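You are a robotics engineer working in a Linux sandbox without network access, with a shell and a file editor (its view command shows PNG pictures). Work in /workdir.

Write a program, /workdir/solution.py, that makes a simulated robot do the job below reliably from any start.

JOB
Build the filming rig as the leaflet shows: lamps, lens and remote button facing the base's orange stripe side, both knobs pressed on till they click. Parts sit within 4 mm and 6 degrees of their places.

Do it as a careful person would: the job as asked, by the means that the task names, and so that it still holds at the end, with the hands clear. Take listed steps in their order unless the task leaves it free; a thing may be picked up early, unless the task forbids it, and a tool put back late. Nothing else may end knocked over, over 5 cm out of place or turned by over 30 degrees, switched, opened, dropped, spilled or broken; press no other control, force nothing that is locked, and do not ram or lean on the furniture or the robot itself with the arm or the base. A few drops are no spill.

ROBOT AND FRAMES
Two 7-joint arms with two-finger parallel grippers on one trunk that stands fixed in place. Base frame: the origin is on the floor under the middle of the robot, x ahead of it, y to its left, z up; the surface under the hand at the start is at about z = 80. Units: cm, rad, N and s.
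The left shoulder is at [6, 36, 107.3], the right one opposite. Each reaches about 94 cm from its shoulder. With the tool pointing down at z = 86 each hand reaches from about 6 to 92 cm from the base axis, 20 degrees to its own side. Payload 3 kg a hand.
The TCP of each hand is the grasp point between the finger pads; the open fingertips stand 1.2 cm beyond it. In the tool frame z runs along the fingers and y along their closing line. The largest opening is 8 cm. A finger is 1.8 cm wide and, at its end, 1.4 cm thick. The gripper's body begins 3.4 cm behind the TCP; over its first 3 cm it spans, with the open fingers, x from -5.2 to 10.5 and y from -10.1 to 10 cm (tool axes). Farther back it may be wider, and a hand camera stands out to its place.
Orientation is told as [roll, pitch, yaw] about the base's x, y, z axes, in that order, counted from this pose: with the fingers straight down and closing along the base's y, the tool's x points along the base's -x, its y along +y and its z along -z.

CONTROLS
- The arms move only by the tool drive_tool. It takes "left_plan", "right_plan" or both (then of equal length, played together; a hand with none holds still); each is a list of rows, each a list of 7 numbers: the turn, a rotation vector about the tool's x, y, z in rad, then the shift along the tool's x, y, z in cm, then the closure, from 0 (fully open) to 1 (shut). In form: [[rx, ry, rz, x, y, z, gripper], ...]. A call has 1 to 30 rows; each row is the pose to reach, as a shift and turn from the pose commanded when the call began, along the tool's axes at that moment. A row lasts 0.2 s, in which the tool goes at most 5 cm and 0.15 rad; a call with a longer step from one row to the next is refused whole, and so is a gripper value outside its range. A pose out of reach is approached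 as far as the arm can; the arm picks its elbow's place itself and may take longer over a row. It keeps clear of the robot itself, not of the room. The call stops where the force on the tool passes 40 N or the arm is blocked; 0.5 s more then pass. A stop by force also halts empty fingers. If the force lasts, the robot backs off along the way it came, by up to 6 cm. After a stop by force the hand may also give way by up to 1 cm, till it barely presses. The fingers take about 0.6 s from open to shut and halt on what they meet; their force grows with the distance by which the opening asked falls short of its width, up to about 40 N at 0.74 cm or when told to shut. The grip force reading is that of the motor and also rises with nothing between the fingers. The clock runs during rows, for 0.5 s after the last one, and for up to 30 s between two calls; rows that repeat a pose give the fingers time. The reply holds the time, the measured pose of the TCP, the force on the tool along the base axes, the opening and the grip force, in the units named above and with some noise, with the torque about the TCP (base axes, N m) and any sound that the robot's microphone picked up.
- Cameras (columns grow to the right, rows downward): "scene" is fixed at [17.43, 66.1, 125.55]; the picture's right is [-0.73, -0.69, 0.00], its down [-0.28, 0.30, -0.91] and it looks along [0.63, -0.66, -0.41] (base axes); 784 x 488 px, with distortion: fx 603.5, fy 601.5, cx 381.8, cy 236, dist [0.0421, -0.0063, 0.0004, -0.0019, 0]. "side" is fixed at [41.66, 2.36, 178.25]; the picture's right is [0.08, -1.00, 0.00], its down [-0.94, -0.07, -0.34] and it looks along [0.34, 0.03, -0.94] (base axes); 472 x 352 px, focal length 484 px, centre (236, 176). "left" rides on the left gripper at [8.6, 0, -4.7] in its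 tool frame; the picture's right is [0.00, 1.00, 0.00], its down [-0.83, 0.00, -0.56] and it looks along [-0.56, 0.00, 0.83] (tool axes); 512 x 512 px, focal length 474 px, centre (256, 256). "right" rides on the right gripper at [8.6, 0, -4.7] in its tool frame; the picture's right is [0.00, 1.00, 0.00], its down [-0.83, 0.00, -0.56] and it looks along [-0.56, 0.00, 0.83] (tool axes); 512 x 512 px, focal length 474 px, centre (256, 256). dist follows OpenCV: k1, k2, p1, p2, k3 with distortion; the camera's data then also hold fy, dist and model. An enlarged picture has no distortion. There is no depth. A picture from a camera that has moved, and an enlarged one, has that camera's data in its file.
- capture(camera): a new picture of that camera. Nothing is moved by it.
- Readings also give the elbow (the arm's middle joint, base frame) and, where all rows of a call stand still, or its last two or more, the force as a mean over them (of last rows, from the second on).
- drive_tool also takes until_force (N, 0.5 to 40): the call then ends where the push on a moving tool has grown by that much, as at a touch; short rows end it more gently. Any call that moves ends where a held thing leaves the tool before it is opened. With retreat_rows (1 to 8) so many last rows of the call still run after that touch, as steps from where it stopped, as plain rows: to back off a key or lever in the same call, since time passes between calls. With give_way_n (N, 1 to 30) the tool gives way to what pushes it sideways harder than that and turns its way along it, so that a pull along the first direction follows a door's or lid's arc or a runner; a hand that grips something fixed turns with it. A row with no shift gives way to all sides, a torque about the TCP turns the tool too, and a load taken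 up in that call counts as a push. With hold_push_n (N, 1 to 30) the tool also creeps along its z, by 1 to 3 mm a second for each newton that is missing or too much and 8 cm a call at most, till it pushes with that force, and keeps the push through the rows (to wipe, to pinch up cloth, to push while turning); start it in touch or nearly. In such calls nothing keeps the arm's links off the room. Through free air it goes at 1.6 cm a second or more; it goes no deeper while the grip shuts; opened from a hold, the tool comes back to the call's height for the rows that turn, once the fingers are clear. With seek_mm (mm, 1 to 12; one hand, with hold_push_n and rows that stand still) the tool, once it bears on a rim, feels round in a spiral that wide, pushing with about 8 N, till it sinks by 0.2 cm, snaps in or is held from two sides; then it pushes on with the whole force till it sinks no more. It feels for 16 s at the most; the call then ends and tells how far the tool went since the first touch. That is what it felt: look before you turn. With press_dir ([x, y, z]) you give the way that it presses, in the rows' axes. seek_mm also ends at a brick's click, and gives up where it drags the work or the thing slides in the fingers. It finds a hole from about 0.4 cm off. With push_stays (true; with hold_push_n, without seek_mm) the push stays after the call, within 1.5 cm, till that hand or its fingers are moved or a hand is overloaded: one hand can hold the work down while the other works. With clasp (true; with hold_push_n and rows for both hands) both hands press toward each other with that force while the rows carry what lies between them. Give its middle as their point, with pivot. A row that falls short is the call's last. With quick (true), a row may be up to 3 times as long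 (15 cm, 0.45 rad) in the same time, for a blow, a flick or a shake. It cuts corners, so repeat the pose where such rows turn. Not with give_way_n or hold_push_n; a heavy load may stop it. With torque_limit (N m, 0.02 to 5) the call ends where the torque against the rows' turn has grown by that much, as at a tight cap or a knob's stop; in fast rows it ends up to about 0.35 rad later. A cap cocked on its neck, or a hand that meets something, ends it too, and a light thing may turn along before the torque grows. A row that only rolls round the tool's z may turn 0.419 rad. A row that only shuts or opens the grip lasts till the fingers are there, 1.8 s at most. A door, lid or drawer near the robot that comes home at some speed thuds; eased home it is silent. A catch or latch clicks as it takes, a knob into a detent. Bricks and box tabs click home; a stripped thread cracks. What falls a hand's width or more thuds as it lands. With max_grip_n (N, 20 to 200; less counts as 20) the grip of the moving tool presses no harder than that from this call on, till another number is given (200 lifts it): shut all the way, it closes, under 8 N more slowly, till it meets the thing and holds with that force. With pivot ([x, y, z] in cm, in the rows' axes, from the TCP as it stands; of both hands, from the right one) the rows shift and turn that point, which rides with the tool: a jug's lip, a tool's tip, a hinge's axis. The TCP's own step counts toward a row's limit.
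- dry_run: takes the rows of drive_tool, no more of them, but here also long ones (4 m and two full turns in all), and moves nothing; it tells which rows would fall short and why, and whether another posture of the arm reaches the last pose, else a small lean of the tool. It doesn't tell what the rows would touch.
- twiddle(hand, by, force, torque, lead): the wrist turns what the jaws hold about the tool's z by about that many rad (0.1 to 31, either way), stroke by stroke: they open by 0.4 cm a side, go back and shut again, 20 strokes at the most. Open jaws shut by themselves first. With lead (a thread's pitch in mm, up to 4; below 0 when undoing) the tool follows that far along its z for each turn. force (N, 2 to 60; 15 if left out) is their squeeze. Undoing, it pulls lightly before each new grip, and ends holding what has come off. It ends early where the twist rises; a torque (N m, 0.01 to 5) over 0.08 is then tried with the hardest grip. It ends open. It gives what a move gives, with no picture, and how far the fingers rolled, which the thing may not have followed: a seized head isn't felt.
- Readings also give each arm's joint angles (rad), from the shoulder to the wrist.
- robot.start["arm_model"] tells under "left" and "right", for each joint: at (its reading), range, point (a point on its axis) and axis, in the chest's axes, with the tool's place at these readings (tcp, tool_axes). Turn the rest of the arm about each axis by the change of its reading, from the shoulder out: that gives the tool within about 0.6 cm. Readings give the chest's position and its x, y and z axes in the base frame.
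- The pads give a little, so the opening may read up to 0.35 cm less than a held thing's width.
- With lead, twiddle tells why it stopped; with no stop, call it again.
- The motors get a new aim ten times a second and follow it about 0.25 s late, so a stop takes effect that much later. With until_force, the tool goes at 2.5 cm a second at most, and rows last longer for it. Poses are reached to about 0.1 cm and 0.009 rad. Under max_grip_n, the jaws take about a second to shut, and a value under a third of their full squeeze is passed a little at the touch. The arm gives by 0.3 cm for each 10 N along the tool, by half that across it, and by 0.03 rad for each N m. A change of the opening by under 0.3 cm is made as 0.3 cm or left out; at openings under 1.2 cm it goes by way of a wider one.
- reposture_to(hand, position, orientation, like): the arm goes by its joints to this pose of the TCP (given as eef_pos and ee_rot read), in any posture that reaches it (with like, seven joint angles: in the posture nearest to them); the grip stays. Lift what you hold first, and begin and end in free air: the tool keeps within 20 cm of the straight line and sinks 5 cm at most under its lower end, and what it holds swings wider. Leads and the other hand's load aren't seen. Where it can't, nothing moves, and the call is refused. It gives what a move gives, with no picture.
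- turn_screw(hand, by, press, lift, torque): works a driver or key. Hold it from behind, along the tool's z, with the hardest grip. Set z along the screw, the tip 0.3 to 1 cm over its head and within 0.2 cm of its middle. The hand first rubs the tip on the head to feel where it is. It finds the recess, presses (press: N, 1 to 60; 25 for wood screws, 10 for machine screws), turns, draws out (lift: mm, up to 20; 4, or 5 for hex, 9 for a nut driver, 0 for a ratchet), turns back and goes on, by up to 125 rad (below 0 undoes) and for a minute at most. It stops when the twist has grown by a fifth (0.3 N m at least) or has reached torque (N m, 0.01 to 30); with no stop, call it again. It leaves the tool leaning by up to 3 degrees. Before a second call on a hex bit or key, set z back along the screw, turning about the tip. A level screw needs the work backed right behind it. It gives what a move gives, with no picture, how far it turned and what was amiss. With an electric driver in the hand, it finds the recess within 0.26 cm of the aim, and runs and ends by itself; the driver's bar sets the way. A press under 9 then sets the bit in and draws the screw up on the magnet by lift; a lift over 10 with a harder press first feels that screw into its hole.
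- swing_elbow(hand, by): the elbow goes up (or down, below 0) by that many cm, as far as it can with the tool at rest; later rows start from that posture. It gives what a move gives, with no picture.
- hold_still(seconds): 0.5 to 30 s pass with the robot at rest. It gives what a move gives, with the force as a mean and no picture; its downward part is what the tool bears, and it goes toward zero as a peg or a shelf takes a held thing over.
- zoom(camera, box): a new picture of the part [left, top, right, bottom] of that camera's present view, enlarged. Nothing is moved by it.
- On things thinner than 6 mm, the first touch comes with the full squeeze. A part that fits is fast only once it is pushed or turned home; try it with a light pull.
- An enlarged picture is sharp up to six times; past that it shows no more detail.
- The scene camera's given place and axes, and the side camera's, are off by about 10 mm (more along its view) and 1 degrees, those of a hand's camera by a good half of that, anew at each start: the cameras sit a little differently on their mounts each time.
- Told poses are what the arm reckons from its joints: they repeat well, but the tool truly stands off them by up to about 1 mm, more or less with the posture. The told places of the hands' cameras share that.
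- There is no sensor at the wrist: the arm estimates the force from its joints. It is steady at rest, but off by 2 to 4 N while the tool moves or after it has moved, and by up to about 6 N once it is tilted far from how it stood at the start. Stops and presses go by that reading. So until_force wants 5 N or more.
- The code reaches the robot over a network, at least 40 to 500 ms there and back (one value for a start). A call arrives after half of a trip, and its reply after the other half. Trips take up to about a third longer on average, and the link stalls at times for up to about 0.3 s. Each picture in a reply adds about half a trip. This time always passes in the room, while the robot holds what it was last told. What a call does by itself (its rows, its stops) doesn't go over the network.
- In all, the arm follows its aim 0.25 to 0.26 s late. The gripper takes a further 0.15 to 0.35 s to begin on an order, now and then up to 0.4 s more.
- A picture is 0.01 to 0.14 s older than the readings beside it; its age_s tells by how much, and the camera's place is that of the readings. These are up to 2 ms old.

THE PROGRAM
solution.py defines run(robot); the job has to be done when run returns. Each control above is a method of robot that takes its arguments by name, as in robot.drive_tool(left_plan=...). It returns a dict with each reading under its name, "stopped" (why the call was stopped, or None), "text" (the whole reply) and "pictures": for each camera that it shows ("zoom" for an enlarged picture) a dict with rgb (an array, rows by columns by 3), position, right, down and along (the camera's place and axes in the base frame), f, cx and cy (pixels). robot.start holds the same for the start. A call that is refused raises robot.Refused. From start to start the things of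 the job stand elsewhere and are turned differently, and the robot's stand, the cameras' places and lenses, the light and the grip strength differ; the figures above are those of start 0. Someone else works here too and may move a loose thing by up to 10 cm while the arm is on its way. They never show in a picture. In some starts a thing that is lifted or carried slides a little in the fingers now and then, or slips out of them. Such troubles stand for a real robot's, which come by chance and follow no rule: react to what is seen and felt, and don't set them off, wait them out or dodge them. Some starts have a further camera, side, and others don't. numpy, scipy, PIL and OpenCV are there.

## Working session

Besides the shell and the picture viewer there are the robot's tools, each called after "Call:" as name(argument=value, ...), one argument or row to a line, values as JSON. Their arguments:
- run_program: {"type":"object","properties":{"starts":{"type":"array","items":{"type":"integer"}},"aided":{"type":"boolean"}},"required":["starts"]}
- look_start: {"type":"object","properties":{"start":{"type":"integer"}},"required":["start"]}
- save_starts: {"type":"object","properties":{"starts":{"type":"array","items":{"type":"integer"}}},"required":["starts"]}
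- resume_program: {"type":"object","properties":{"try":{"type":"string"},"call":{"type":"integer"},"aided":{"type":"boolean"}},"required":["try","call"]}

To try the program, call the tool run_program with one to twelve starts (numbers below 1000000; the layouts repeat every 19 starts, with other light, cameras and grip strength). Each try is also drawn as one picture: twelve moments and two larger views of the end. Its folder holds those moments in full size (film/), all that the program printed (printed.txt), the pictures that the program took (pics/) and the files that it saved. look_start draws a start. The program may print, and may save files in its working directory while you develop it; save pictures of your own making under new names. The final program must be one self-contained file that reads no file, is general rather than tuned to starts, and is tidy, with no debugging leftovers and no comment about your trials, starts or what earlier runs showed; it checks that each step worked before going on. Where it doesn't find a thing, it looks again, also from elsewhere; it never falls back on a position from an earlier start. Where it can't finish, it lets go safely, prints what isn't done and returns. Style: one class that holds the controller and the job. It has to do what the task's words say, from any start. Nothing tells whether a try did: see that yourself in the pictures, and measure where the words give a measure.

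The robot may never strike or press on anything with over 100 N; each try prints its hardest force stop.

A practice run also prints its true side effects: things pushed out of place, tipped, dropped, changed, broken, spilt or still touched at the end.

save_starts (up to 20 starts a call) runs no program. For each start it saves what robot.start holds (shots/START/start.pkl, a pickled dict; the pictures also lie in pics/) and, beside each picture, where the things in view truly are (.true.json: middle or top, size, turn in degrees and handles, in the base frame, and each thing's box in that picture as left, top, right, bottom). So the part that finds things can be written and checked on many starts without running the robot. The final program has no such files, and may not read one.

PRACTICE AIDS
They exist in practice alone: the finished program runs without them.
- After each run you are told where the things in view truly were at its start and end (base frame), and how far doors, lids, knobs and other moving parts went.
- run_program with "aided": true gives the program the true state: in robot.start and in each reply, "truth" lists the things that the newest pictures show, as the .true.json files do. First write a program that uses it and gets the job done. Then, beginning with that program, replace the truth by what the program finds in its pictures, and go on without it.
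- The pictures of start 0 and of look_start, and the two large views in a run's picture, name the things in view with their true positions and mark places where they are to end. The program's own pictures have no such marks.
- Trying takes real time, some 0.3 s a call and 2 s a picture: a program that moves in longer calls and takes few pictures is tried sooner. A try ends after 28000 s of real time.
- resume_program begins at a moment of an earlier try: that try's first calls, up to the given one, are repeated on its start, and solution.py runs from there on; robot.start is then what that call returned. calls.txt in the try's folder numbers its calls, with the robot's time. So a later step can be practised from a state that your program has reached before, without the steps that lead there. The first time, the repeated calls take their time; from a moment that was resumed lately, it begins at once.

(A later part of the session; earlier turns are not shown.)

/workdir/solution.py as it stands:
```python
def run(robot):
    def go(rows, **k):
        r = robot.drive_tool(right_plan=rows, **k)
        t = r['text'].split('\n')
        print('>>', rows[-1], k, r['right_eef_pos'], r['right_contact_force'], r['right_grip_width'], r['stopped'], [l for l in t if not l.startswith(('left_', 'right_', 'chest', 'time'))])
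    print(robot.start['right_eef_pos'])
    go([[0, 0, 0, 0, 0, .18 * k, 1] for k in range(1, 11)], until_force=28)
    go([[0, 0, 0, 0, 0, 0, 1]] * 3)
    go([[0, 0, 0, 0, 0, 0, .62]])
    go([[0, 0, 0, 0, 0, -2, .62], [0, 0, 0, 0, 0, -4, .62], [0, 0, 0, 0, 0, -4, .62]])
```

```bash
cd /workdir && wc -l src/*.py dev/harness.py && cat build.sh && cat src/e_job.py
```

```text
   78 src/a_geometry.py
  204 src/b_shapes.py
  290 src/c_vision.py
  184 src/d_plan.py
  631 src/e_job.py
   85 dev/harness.py
 1472 total
#!/bin/bash
cd /workdir
cat src/[a-e]_*.py > solution.py
[ "$1" = final ] || cat dev/harness.py >> solution.py
python3 -c "import ast;ast.parse(open('solution.py').read())" && wc -l solution.py
# ---------------------------------------------------------------- the robot and the job

class RigBuilder:
    """Drives the arms, keeps the map of where things are, and works through the steps.

    Whatever goes amiss raises RuntimeError; build then looks at how things stand and plans on from there.
    """

    def __init__(self, robot):
        self.robot, self.reading = robot, robot.start
        self.hands = [self.new_hand('left', 1), self.new_hand('right', -1)]
        self.working = self.hands[1]
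        self.things, self.rig, self.racks, self.room = [], {}, [], []
        self.failed_moves, self.mirages = [], []
        self.floor, self.mat, self.clicks = 80.5, None, 0

    # ------------------------------------------------------------ arms

    def new_hand(self, name, side):
        hand = Record(name=name, side=side, opening=8, load=None, grip=None, span=0)
        hand.aim = self.tool(hand)
        hand.mount = hand.eye = inverse(hand.aim) @ self.camera_pose(self.robot.start['pictures'][name])
        chest = frame(np.transpose(self.reading['chest axes']), self.reading['chest position'])
        hand.shoulder = apply(chest, np.array(self.reading['arm_model'][name]['point'][0]))
        hand.home = shift([40, side * 45, 114]) @ DOWN
        return hand

    @staticmethod
    def camera_pose(data):
        axes = Rotation.from_matrix(np.c_[data['right'], data['down'], data['along']])
        return frame(axes.as_matrix(), data['position'])

    def tool(self, hand):
        rotation = Rotation.from_euler('xyz', self.reading[f'{hand.name}_ee_rot']).as_matrix()
        return frame(rotation, self.reading[f'{hand.name}_eef_pos']) @ DOWN

    def width(self, hand):
        return self.reading[f'{hand.name}_grip_width']

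    def rows(self, hand, poses):
        steps = difference(inverse(hand.aim) @ poses, np.eye(4))
        closure = np.full(len(steps), 1 - np.clip(hand.opening / 8, 0, 1))
        return {f'{hand.name}_plan': np.c_[steps[:, 3:], steps[:, :3], closure].tolist()}

    def drive(self, hand, poses, **options):
        """Sends the tool through the poses, one a row. False if it was stopped on the way."""
        arrived = True
        while len(poses) and arrived:
            count = np.argmax(np.r_[norm(difference(poses[:30], hand.aim)[:, 3:]), 9] > 2.2)
            self.reading = self.robot.drive_tool(**self.rows(hand, poses[:count]), **options)
            self.clicks += bool(re.search('heard:.*(snap|click)', self.reading['text']))
            arrived = not self.reading['stopped'] and norm(difference(self.tool(hand), poses[count - 1])[:3]) < 1.5
            hand.aim, poses = poses[count - 1] if arrived else self.tool(hand), poses[count:]
            if hand.load:
                self.mind_load(hand)
        return arrived

    def mind_load(self, hand):
        part = hand.load
        part.pose = self.tool(hand) @ hand.grip
        if self.width(hand) < 0.6 * hand.span - 0.05 or 'left the tool' in (self.reading['stopped'] or ''):
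            hand.load, part.lost = None, True
            raise RuntimeError(f'the {part.kind} slipped out of the fingers')

    def glide(self, hand, *stops, pace=4.6, settle=0):
        poses = path(hand, [hand.aim, *stops], pace)
        if not self.drive(hand, np.array([*poses, *[poses[-1]] * settle])):
            raise RuntimeError(f'the {hand.name} hand was stopped on its way')

    def feel(self, hand, goal, force, pace=0.3):
        """Moves straight to goal until the tool meets that force. False if it did."""
        return self.drive(hand, path(hand, [hand.aim, goal], pace), until_force=force)

    def jaws(self, hand, opening):
        hand.opening = min(opening, 8)
        self.drive(hand, hand.aim[None])

    def known(self, *but):
        return [thing for thing in self.things if not thing.lost and all(thing is not other for other in but)]

    def gaps(self, hand, tools):
        obstacles, width = self.known(hand.load) + self.room, self.width(hand)
        if not hand.load:
            return clearance(tools, hand_form(*sorted([width, hand.opening])), obstacles)
        return np.minimum(clearance(tools, hand_form(width, width), obstacles),
                          clearance(tools @ hand.grip, hand.load.form, obstacles))

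    def switch_to(self, hand):
        if self.working is not hand:
            self.travel(self.working, self.working.home, 0)
            self.working = hand

    def travel(self, hand, goal, settle=2):
        """Takes the hand to goal by the lowest way that is clear, once the other hand is out of the way."""
        self.switch_to(hand)
        ends, routes = np.array([hand.aim, within_reach(hand, goal)]), []
        at_ends = np.minimum(self.gaps(hand, ends) - 0.15, 2)
        for lift in (None, 0, 2, 4, 7, 10, 14, 18):
            over = [] if lift is None else within_reach(hand, raised(ends, ends[:, 2, 3].max() + lift - ends[:, 2, 3]))
            poses = path(hand, [ends[0], *over, ends[1]], 1, 0.06)
            wanted = (at_ends + 0.15 * norm(poses[:, None, :3, 3] - ends[:, :3, 3])).min(1)
            routes.append(((self.gaps(hand, poses) - np.minimum(wanted, 2)).min(), [*over, ends[1]]))
            if routes[-1][0] > 0:
                break
        self.glide(hand, *max(routes, key=lambda route: route[0])[1], settle=settle)

    def can_follow(self, hand, stops):
        self.switch_to(hand)
        poses = path(hand, [hand.aim, *stops], 60, 0.8)
        return 'every row is in reach' in self.robot.dry_run(**self.rows(hand, poses))['text']

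    # ------------------------------------------------------------ looking

    def look(self, hand):
        data = self.robot.zoom(camera=hand.name, box=[0, 0, 512, 512])['pictures']['zoom']
        picture = picture_from(data)
        picture.hand, picture.opening = hand, self.width(hand)
        picture.tool = self.camera_pose(data) @ inverse(hand.mount)
        hand.aim = nudge(hand.aim, 0.5 * difference(picture.tool, hand.aim))
        return self.located(picture)

    @staticmethod
    def located(picture):
        """Gives the picture its camera's place, and marks what the fingers hide."""
        fingers = boxes(*finger_boxes(picture.opening, picture.opening + 0.1))
        picture.camera, picture.fingers = picture.tool @ picture.hand.eye, [Record(form=fingers, pose=picture.tool)]
        picture.free = picture.framed & ~silhouette(picture, picture.tool, fingers.solids)
        return picture

    def view(self, hand, point, yaw, pitch, distance, opening=8):
        """A picture of point from this far, with the tool turned by yaw and pitch (degrees)."""
        tool = turn(np.radians(yaw) * Z) @ turn(np.radians(pitch) * Y) @ DOWN
        camera = tool @ hand.eye
        hand.opening = opening
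        self.travel(hand, shift(point - distance * camera[:3, 2] - camera[:3, 3]) @ tool)
        return self.look(hand)

    def add(self, kind, pose, cov, lost=False):
        self.things.append(Record(kind=kind, form=SHAPES[kind], pose=pose, cov=cov, lost=lost, step=None))
        return self.things[-1]

    def survey(self):
        """Finds the base, calibrates both hand cameras on it, and finds all else."""
        pictures, base = [], None
        for hand in self.hands:
            side = hand.side
            pictures += [self.view(hand, np.array([54, side * y - 3, self.floor]), 0, 8, 48) for y in (33, 6)]
            if not base:
                place = self.find_base(hand, pictures)
                base = self.rig['base'] = self.add('base', place.pose, place.cov)
            for point, yaw, pitch, distance, opening in (((0, 0, 0), 40, -5, 36, 4.5), ((0, 0, 0), -55, 5, 36, 4.5),
                                                         ((-1, 25, 3), -65, 0, 40, 8), ((-1, 27, 3), 35, 0, 40, 8)):
                point = apply(base.pose, np.multiply(point, [1, side, 1]))
                pictures.append(self.view(hand, point, side * yaw, pitch, distance, opening))
        self.calibrate(base, pictures)
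        pictures = [self.located(picture) for picture in pictures]
        self.find_mat(base, pictures)
        pictures = [picture for picture in pictures if picture.opening > 6]
        for kind in ('narrow rack', 'wide rack'):
            places = search(pictures, SHAPES[kind], self.floor, self.things, UPRIGHT, self.in_front)
            self.racks += [self.add(kind, place.pose, place.cov) for place in places[:1] if place.quality > 0.4]
        for step in STEPS:
            self.add(step.kind, base.pose, base.cov, lost=True)
        for kind, part in PARTS.items():
            if part.racked:
                self.pick_out(kind, pictures, 0.38, (0.4, UPRIGHT, self.in_rack))
            self.pick_out(kind, pictures, 0.38, (0, FLAT if kind in ('battery', 'knob') else UPRIGHT, self.in_front))

    def find_base(self, hand, pictures):
        for y in (-10, 15, -30, 35, None):
            places = search(pictures, SHAPES['base'], self.floor, [], UPRIGHT)
            if places and places[0].quality > 0.42:
                return places[0]
            if y is not None:
                pictures = [self.view(hand, np.array([72, y, self.floor]), 0, 0, 50)]
        raise RuntimeError('the base is not to be seen')

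    def calibrate(self, base, pictures):
        """Fits the cameras' mounts and the base's pose to how the base and the fingers appear in the pictures."""
        flat = shift([*base.pose[:2, 3], self.floor]) @ turn(Z * np.arctan2(base.pose[1, 0], base.pose[0, 0]))
        spread = np.array([1, 1, 1, 0.01, 0.01, 0.01] * 2 + [9, 9, 0.5, 0.002, 0.002, 1])
        change = np.zeros(18)

        def strain(change):
            eyes = {hand.name: nudge(hand.mount, part) for hand, part in zip(self.hands, np.split(change, 3))}
            misses = [whiten @ difference(picture.tool @ eyes[picture.hand.name] @ relative,
                                          nudge(flat, change[12:]) if is_base else picture.tool)
                      for picture, is_base, relative, whiten in sightings]
            return np.concatenate([change / spread, *misses])

        for base_doubt, finger_doubt in ((0.9, None), (0.25, 0.35), (0.15, 0.1)):
            sightings = []
            for picture in pictures:
                picture.camera, picture.free, picture.fingers = picture.tool @ picture.hand.eye, picture.framed, []
                beliefs = [(base.form, base.pose, doubt(base_doubt, 0.015), doubt(0.05, 0.0015))]
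                if finger_doubt and picture.opening < 6:
                    beliefs.append((fingertips(picture.opening), picture.tool, doubt(finger_doubt, 0.01),
                                    doubt(0.01, 0.01)))
                for form, pose, cov, noise in beliefs:
                    found = observe(picture, form, Record(pose=pose, cov=cov))
                    if found and found.quality > 0.5 and found.share > 0.4:
                        sightings.append((picture, form is base.form, inverse(picture.camera) @ found.pose,
                                          inverse(np.linalg.cholesky(found.cov + noise))))
            change = least_squares(strain, change, x_scale=spread, loss='soft_l1', f_scale=2).x
            for hand, part in zip(self.hands, np.split(change, 3)):
                hand.eye = nudge(hand.mount, part)
            base.pose, base.cov = nudge(flat, change[12:]), doubt(0.04, 0.002)
        if any(sum(entry[0].hand is hand for entry in sightings) < 3 for hand in self.hands):
            raise RuntimeError('the hand cameras could not be calibrated')
        self.floor = base.pose[2, 3]

    def find_mat(self, base, pictures):
        mat = self.mat = Record(form=SHAPES['mat'], pose=base.pose, cov=doubt((1.5, 1.5, 0.01), (0.001, 0.001, 0.02)))
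        for picture in pictures:
            found = fit(picture, mat.form, mat.pose, mat, [base], (1.5, 0.8, 0.4, 0.2))
            if found:
                mat.pose, mat.cov = found.pose, found.cov + doubt((0.3, 0.3, 0.001), 0.0005)
        self.room = [mat, *surroundings(mat.pose)]

    def in_front(self, points):
        return (apply(inverse(self.mat.pose), points)[..., 0] < 21) & (points[..., 0] > 25)

    def in_rack(self, points):
        lowered = points * [1, 1, 0] + (self.floor + 1) * Z
        return np.any([inside(rack, lowered) for rack in self.racks] + [points[..., 0] < 0], 0)

    def support(self, point):
        """The height of the mat or the table under a point."""
        return self.floor if inside(self.mat, point * [1, 1, 0] + (self.floor - 0.25) * Z) else self.floor - 0.5

    def pick_out(self, kind, pictures, least, *guesses):
        """Gives the lost parts of a kind the best places that the pictures bear out, if of the least quality.

        A guess tells how high over the mat to search, in which rests, and where.
        """
        missing = [thing for thing in self.things if thing.kind == kind and thing.lost]
        places = [place for height, rests, allowed in guesses if missing
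                  for place in search(pictures, SHAPES[kind], self.floor + height, self.known(), rests, allowed)]
        for place in sorted(places, key=lambda place: -place.evidence * (1 if abs(place.pose[2, 2]) > 0.9 else 0.6)):
            middle = apply(place.pose, place.form.middle)
            disproved = sum(other == kind and norm(middle - spot) < 1.5 for other, spot in self.mirages)
            taken = any(inside(thing, middle, 0.4 * (thing.kind == kind)) for thing in self.known(*self.racks))
            if missing and place.quality > least + 0.15 * disproved and not taken:
                part = missing.pop(0)
                part.pose, part.cov, part.lost = place.pose, place.cov, False
                self.settle(part)

    def settle(self, part):
        """Where a loose part lies about flat on the mat or the table, or stands in a rack, takes it to be exactly so."""
        if PARTS[part.kind].turns == ROUND and norm(part.pose[:2, 2]) > 0.1:
            part.pose = part.pose @ turn(Z * np.arctan2(part.pose[2, 1], part.pose[2, 0]))
        upward, middle = np.abs(part.pose[2, :3]).argmax(), apply(part.pose, part.form.middle)
        racked = PARTS[part.kind].racked and upward == 2 and self.in_rack(middle)
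        miss = np.r_[self.support(middle) + 0.4 * racked + part.form.half[upward] - middle[2],
                     np.cross(part.pose[:3, upward], Z)[:2] * np.sign(part.pose[2, upward])]
        slopes = np.array([np.r_[Z, np.cross(middle - part.pose[:3, 3], Z)], np.r_[0 * X, X], np.r_[0 * X, Y]])
        spread = slopes @ part.cov @ slopes.T + np.diag([0.04, *[0.05 if racked else 0.004] * 2]) ** 2
        if abs(miss[0]) < 0.3 + 2 * spread[0, 0] ** 0.5 and norm(miss[1:]) < 0.04 + 3 * norm(np.diag(spread)[1:] ** 0.5):
< truncated lines 272-358 >
...def bears(self, step):
        return any(other.parent == step.name and other.name in self.rig for other in STEPS)

    # ------------------------------------------------------------ planning

    def free_spots(self, part):
        """Spots on the mat and the table, in front of the base, with room for the part."""
        spots = apply(self.mat.pose, np.array([[x, y, 0] for y in (0, 11, -11, 22, -22) for x in (-9.5, -20)]))
        room = boxes((*[norm(part.form.half[:2])] * 2, (0, 9)))
        spots = spots[np.argsort(clearance(shift(spots), room, self.known(part)) < 1, kind='stable')[:4]]
        return [np.r_[spot[:2], self.support(spot)] for spot in spots]

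    def stations(self, part, step):
        """Where a part can be put down to be taken anew: each a joint or None, the part's poses there, and their costs."""
        form, turns = part.form, PARTS[part.kind].turns
        upright = abs(part.pose[2, 2]) > 0.8 if PARTS[part.kind].either_end else part.pose[2, 2] > 0.8
        for rest in RESTS[:1] if upright else RESTS[[0, 3] if turns > 2 else [0, 1, 3, 4]]:
            halves = np.abs(rest[:3, :3]) @ form.half
            yaws = turn(np.outer(np.arange(0, 6.28 / turns if rest[2, 2] > 0.5 else 6.28, np.pi / 4), Z))
            poses = shift(np.array(self.free_spots(part)) + halves[2] * Z)[:, None] @ yaws @ rest @ shift(-form.middle)
            poses = poses.reshape(-1, 4, 4)
            if halves[2] < 8 * halves[:2].min():
                yield None, poses[clearance(poses, form, self.known(part)) > 0.5], 1 + 0.05 * (halves[2] / halves.min()) ** 2
        for other in STEPS:
            if PARTS[other.kind] is PARTS[step.kind] and other.kind != step.kind and other.name not in self.rig:
                yield other, (self.rig[other.parent].pose @ other.seat)[None], 2

    def rise(self, part):
        """How far a part has to be lifted to be clear of its rack or seat."""
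        heights = np.arange(2.5, 7.1, 0.5)
        return heights[np.argmax(clearance(raised(part.pose, heights), part.form, self.known(part)) > 0.3)]

    def options(self, part, step):
        """The moves that bring a part toward its seat, directly or by way of a station, with their total costs."""
        alike, ways, obstacles = symmetries(part.kind), grasps(part.kind), self.known(part) + self.room
        yaws, seat, holder = alike[:PARTS[part.kind].turns], self.rig[step.parent].pose @ step.seat, self.working

        def effort(poses, copies, way, wanted, rise, lean_cost):
            wanted = np.broadcast_to(wanted, (2, len(way.poses)))
            costs = efforts(self.hands, (poses[:, None] @ copies).reshape(-1, 4, 4), way, wanted, obstacles, rise, lean_cost)
            return costs.reshape(2, len(poses), len(copies), -1)

        def putting(joint, poses, way, wanted):
            return effort(poses, yaws, way, wanted, *((joint.depth + 1, 5) if joint else (2.5, 2)))

        def moves(joint, poses, onward):
            for way, take in takes:
                put = putting(joint, poses, way, np.isfinite(take).any(1)) + np.reshape(onward, (-1, 1, 1))
                totals = take.min(1) + put.min((1, 2))
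                for h, g in np.argwhere(np.isfinite(totals)):
                    spot, yaw = divmod(put[h, ..., g].argmin(), len(yaws))
                    move = Record(hand=self.hands[h], part=part, joint=joint, width=way.width, grasp=way.poses[g],
                                  alike=alike[take[h, :, g].argmin()], place=poses[spot] @ yaws[yaw])
                    move.cost = totals[h, g] + 1.5 * sum(
                        old.hand is move.hand and old.part is part and old.joint is joint
                        and norm(difference(old.grasp, move.grasp)[3:]) < 0.2 for old in self.failed_moves)
                    yield move

        if holder.load is part:
            takes = [(Record(width=holder.span, poses=inverse(holder.grip)[None]),
                      np.array([[[0 if hand is holder else np.inf]] for hand in self.hands]))]
        else:
            takes = [(way, effort(part.pose[None], alike, way, True, self.rise(part), 2)[:, 0] + way.costs) for way in ways]
        found = list(moves(step, seat[None], 0))
        if min((move.cost for move in found), default=9) > 3:
            fits = [putting(step, seat[None], way, True).min((1, 2)) + way.costs for way in ways]
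            for joint, poses, cost in self.stations(part, step):
                if len(poses):
                    onward = [(effort(poses, alike, way, np.isfinite(fit), 2.5, 2) + fit[:, None, None]).min((0, 2, 3))
                              for way, fit in zip(ways, fits)]
                    found += moves(joint, poses, cost + np.minimum(np.min(onward, 0), 30 - 5 * poses[:, 2, 2]))
        return found

    def plan(self, step):
        """The cheapest move toward this step that the arm can follow."""
        load = self.working.load
        parts = [load] if load else [thing for thing in self.known() if thing.kind == step.kind and not thing.step]
        for move in sorted((move for part in parts for move in self.options(part, step)), key=lambda m: m.cost)[:30]:
            hand, take, put = move.hand, move.part.pose @ move.alike @ move.grasp, move.place @ move.grasp
            over = [within_reach(hand, raised(tool, max(108 - tool[2, 3], 0))) for tool in (take, put)]
            if self.can_follow(hand, [over[0], take, over[0], over[1], put]):
                return move
        if load:
            self.set_down(self.working)
        raise RuntimeError(f'no grasp brings the {step.kind} to its place')

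    # ------------------------------------------------------------ handling

    def clasp(self, hand, part, width):
        """Shuts the fingers. False if they don't meet the part's width."""
        squeeze = PARTS[part.kind].squeeze
        self.jaws(hand, width - squeeze if squeeze else 0)
        return max(width - 0.3 - (squeeze or 0), 0.1) < self.width(hand) < width + 0.25

    def take(self, move):
        """Looks closely at the part, grasps it and lifts it clear. False if it isn't where the move has it."""
        hand, part = move.hand, move.part
        part.pose = planned = part.pose @ move.alike
        hand.opening = min(move.width + 1.3, 8)
        self.travel(hand, part.pose @ move.grasp @ shift(-7 * Z))
        lever = -planned[:3, :3] @ part.form.middle
        seen = self.track(self.look(hand), part, part.cov + doubt(0.15, 0.04, lever),
                          part.cov + doubt((1, 1, 0.2), (0.05, 0.05, 0.3), lever))
        if seen is False:
            part.lost = True
            self.mirages.append((part.kind, apply(part.pose, part.form.middle)))
            return False
        self.settle(part)
        part.pose = nearest_alike(part.kind, part.pose, planned)
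        goal, rise = part.pose @ move.grasp, self.rise(part)
        if norm(difference(goal, planned @ move.grasp) * [1, 1, 1, 5, 5, 5]) > 1:
            return False
        self.glide(hand, within_reach(hand, goal @ shift(-2.5 * Z), 0.3), pace=2.5)
        if not self.feel(hand, goal, 10, 0.5) and norm(difference(hand.aim, goal)[:3]) > 0.4:
            raise RuntimeError(f'the fingers do not get round the {part.kind}')
        if not self.clasp(hand, part, move.width):
            self.let_go(hand, move.width)
            raise RuntimeError(f'the fingers missed the {part.kind}')
        hand.load, hand.grip, hand.span = part, inverse(move.grasp), move.width
        upward = part.pose[:3, 2] if part.pose[2, 2] > 0.99 else Z
        self.glide(hand, shift(rise * upward) @ hand.aim, pace=1.3)
        return True

    def let_go(self, hand, width):
        hand.load = None
        self.jaws(hand, width + 1.2)
        self.glide(hand, *within_reach(hand, hand.aim @ shift([-3 * Z, -7 * Z]), 0.3), pace=2.3, settle=2)

    def stand(self, hand, place):
        """Puts the part that the hand holds down on the mat or the table."""
        part = hand.load
        self.travel(hand, raised(place, 3) @ inverse(hand.grip))
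        if self.track_load(self.look(hand), hand) is not False:
            self.glide(hand, raised(place, 1.5) @ inverse(hand.grip), pace=2)
        self.feel(hand, raised(place, -0.6) @ inverse(hand.grip), 6)
        self.let_go(hand, hand.span)
        part.cov = doubt(0.15, 0.03)
        part.lost = self.track(self.look(hand), part, part.cov, doubt(0.6, 0.2)) is False
        self.settle(part)

    def set_down(self, hand):
        """Puts the part down on a free spot, turned as it is."""
        part = hand.load
        middle = self.free_spots(part)[0] + np.abs(part.pose[2, :3]) @ part.form.half * Z
        self.stand(hand, shift(middle - apply(part.pose, part.form.middle)) @ part.pose)

    def insert(self, hand, joint, place):
        """Slides the part that the hand holds into its seat, feeling for the mouth where it meets the rim."""
        part, parent = hand.load, self.rig[joint.parent]
        seat = inverse(parent.pose) @ place

        def tool_at(height):
            return parent.pose @ raised(seat, height) @ inverse(hand.grip)

        def height():
            return (inverse(parent.pose @ seat) @ part.pose)[2, 3]

        before = tool_at(0)
        self.travel(hand, tool_at(joint.depth + 4.5))
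        picture = self.look(hand)
        if self.track_load(picture, hand) is False or self.track_rig(picture, parent) is False:
            self.set_down(hand)
            raise RuntimeError(f'the {part.kind} or the {joint.parent} is not where it was')
        if norm(difference(tool_at(0), before) * [1, 1, 1, 5, 5, 5]) > 0.8:
            return False
        for reach in (3, 4, 6):
            self.glide(hand, tool_at(joint.depth + 1), pace=2, settle=2)
            picture = self.look(hand)
            self.track_load(picture, hand)
            self.track(picture, parent, parent.cov + DRIFT)
            axis, mouth = parent.pose[:3, 2], apply(parent.pose @ seat, (joint.depth + 0.5) * Z)
            start = frame(hand.aim[:3, :3], mouth - picture.tool[:3, :3] @ hand.grip[:3, 3])
            self.drive(hand, shift(-np.outer(np.arange(0, joint.depth + 1.3, 0.25), axis)) @ start, until_force=8)
            if height() > 0.5:
                self.drive(hand, np.array([hand.aim] * 2), hold_push_n=10, seek_mm=reach,
                           press_dir=(-axis @ hand.aim[:3, :3]).tolist())
                hand.aim = self.tool(hand)
            if height() < 0.5:
                return True
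            self.glide(hand, shift((joint.depth + 1 - height()) * axis) @ hand.aim, pace=1)
        raise RuntimeError(f'the {part.kind} does not go into its seat')

    def press_knob(self, hand, axis, clicks):
        """Presses the knob that the hand holds till it clicks; failing that, presses on its top with the fingertips."""
        knob = hand.load
        if self.clicks == clicks:
            self.feel(hand, shift(-1.8 * axis) @ hand.aim, 28, 0.2)
        self.let_go(hand, hand.span)
        if self.clicks == clicks:
            self.jaws(hand, 0)
            top = frame(hand.aim[:3, :3], apply(knob.pose, 1.5 * Z) - 1.15 * hand.aim[:3, 2])
            self.glide(hand, shift(1.2 * axis) @ top, pace=2)
            self.feel(hand, shift(-2 * axis) @ top, 35, 0.2)
            self.glide(hand, shift(1.2 * axis) @ top, pace=1)
            self.let_go(hand, hand.span)
        if self.clicks == clicks:
            raise RuntimeError('the knob does not click')

    def fit_part(self, move, step):
        """Seats the part that the hand holds, lets go of it, and looks whether it stays."""
        hand, part, joint, clicks = move.hand, move.part, move.joint, self.clicks
        parent = self.rig[joint.parent]
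        if not self.insert(hand, joint, move.place):
            return
        if joint.clicks:
            self.press_knob(hand, parent.pose[:3, 2], clicks)
        else:
            self.let_go(hand, move.width)
        part.pose = nearest_alike(part.kind, part.pose, parent.pose @ joint.seat)
        part.cov = doubt((0.08, 0.08, 0.25), 0.03)
        picture = self.look(hand)
        self.track_rig(picture, parent)
        seen = self.track(picture, part, part.cov, doubt((0.3, 0.3, 1), 0.08))
        if seen is False and self.clasp(hand, part, move.width):
            hand.load = part
            raise RuntimeError(f'the {part.kind} clings to a finger')
        if joint is step:
            part.step, self.rig[step.name] = step, part
            self.failed_moves.clear()
        if seen is False or not self.is_seated(part, joint):
            raise RuntimeError(f'the {part.kind} does not seem to be in its seat')

    def advance(self, step):
        """Makes one move toward this step."""
        for part in self.things:
            if part.lost:
                self.find_again(part)
        move = self.plan(step)
        try:
            if move.hand.load or self.take(move):
                if move.joint:
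                    self.fit_part(move, step)
                else:
                    self.stand(move.hand, move.place)
        except RuntimeError:
            self.failed_moves += [move] * (not move.part.lost)
            raise

    def recover(self):
        """Backs the hand away from whatever went amiss; with free fingers, looks whether the rig has suffered."""
        hand = self.working
        away = raised(hand.aim, 2) if hand.load else hand.aim @ shift(-4 * Z)
        self.feel(hand, within_reach(hand, away), 20, 0.5)
        if not hand.load:
            self.inspect()

    def open_steps(self):
        return [step for step in STEPS if step.name not in self.rig]

    def build(self):
        self.survey()
        setbacks, shaken = 0, False
        for _ in range(90):
            try:
                if shaken:
                    self.recover()
                shaken = False
                if self.open_steps():
                    self.advance(self.open_steps()[0])
                if not self.open_steps():
                    self.inspect()
                    if not self.open_steps():
                        return
            except (RuntimeError, self.robot.Refused) as trouble:
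                setbacks, shaken = setbacks + 1, True
                print(f'Setback: {trouble}.')
                if setbacks > 15:
                    break
        raise RuntimeError('too many setbacks')

    def withdraw(self):
        """Puts down what is still held, and takes the hand clear."""
        hand = self.working
        if hand.load:
            self.set_down(hand)
        self.travel(hand, hand.home)


def run(robot):
    builder = RigBuilder(robot)
    for task in (builder.build, builder.withdraw):
        try:
            task()
        except (RuntimeError, LookupError, robot.Refused) as trouble:
            print(f'Stopped: {trouble}.')
    undone = ', '.join(step.name for step in builder.open_steps())
    print(f'Not done: {undone}.' if undone else 'The rig is built.')
```

```bash
cd /workdir && sed -n 268,362p src/e_job.py
```

```text
        for cov in doubts:
            found = observe(picture, thing.form, Record(pose=thing.pose, cov=cov), self.known(thing))
            if found and found.share > 0.15 and (not best or found.quality > max(best.quality + 0.1, 0.5)):
                best = found
            if not best or best.quality > 0.7:
                break
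        if best and best.quality > 0.38:
            self.carry_along(thing, best.pose @ inverse(thing.pose))
            thing.cov = best.cov
        return best and bool(best.quality > 0.38)

    def carry_along(self, thing, motion):
        thing.pose = motion @ thing.pose
        for part in self.things:
            if part.step and self.rig.get(part.step.parent) is thing:
                self.carry_along(part, motion)

    def track_rig(self, picture, parent):
        """Tracks the base, and then the part of the rig that is to bear another."""
        base = self.rig['base']
        seen = self.track(picture, base, doubt(0.08, 0.002), doubt((0.8, 0.8, 0.08), (0.002, 0.002, 0.06)))
        if parent is base:
            return seen
        return self.track(picture, parent, parent.cov + doubt(0.05, 0.012), doubt(0.3, 0.05))

    def track_load(self, picture, hand):
        """Measures how the part sits in the fingers, where it may have slid or swung about their closing line."""
        part, axes = hand.load, np.kron(np.eye(2), picture.tool[:3, :3])
        part.pose = picture.tool @ hand.grip
        if PARTS[part.kind].squeeze:
            unsquash = np.diag([1, hand.span / (picture.opening + 0.08), 1, 1])
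            picture = Record(**{**vars(picture), 'camera': picture.tool @ unsquash @ hand.eye})
        seen = self.track(picture, part, *(
            axes @ doubt((slide, 0.04, slide), (0.015, swing, 0.015), hand.grip[:3, 3]) @ axes.T
            for slide, swing in ((0.12, 0.03), (0.6, 0.2), (0.6, 0.7))))
        hand.grip = inverse(picture.tool) @ part.pose
        return seen

    def find_again(self, part):
        """Looks for a lost part around where it was last known, then over the whole table."""
        last, middle = apply(part.pose, part.form.middle), self.mat.pose[:3, 3]
        spots = [(last, (-40, 30))] + [(middle + [x, y, 0], (-30, 30)) for x in (0, -22) for y in (0, 28, -28)]
        spots.sort(key=lambda spot: norm(spot[0] - last))
        guesses = [(0, FLAT, self.in_front), (1.8, FLAT, self.in_front), (0, ASKEW, self.in_front)]
        pictures = []
        for point, yaws in spots:
            hand = self.hands[int(point[1] < 0)]
            pictures += [self.view(hand, np.r_[point[:2], self.floor], hand.side * yaw, 0, 40) for yaw in yaws]
            self.pick_out(part.kind, pictures[-2:], 0.5, *guesses)
            if not part.lost:
                return
        self.pick_out(part.kind, pictures, 0.36, *guesses)
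        if part.lost:
            raise LookupError(f'the {part.kind} is not to be found')

    def is_seated(self, part, step):
        seat = self.rig[step.parent].pose @ step.seat
        miss = difference(nearest_alike(part.kind, part.pose, seat), seat)
        return norm(miss[:3]) < 0.55 and norm(miss[3:]) < 0.14

    def inspect(self):
        """Looks at the rig from two sides, and strikes off the steps whose parts are not in their seats."""
        base, hand = self.rig['base'], self.working
        pictures = [self.view(hand, apply(base.pose, np.array([0, y, 8])), -10 * y, 0, 36) for y in (5, -5)]
        if not any([self.track_rig(picture, base) for picture in pictures]):
            self.carry_along(base, self.find_base(hand, pictures).pose @ inverse(base.pose))
        sightings = {step.name: [self.track(picture, self.rig[step.name], doubt(0.1, 0.025), doubt((0.3, 0.3, 1), 0.08))
                                 for picture in pictures] for step in STEPS
                     if step.name in self.rig and not step.clicks and not (step.parent == 'base' and self.bears(step))}
        for name, seen in reversed(sightings.items()):
            part = self.rig[name]
            if not self.bears(part.step):
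                part.lost = False in seen and not any(seen)
                if part.lost or not self.is_seated(part, part.step):
                    part.step = None
                    del self.rig[name]

    def bears(self, step):
        return any(other.parent == step.name and other.name in self.rig for other in STEPS)

    # ------------------------------------------------------------ planning

    def free_spots(self, part):
        """Spots on the mat and the table, in front of the base, with room for the part."""
        spots = apply(self.mat.pose, np.array([[x, y, 0] for y in (0, 11, -11, 22, -22) for x in (-9.5, -20)]))
        room = boxes((*[norm(part.form.half[:2])] * 2, (0, 9)))
        spots = spots[np.argsort(clearance(shift(spots), room, self.known(part)) < 1, kind='stable')[:4]]
        return [np.r_[spot[:2], self.support(spot)] for spot in spots]

    def stations(self, part, step):
        """Where a part can be put down to be taken anew: each a joint or None, the part's poses there, and their costs."""
        form, turns = part.form, PARTS[part.kind].turns
        upright = abs(part.pose[2, 2]) > 0.8 if PARTS[part.kind].either_end else part.pose[2, 2] > 0.8
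        for rest in RESTS[:1] if upright else RESTS[[0, 3] if turns > 2 else [0, 1, 3, 4]]:
            halves = np.abs(rest[:3, :3]) @ form.half
```

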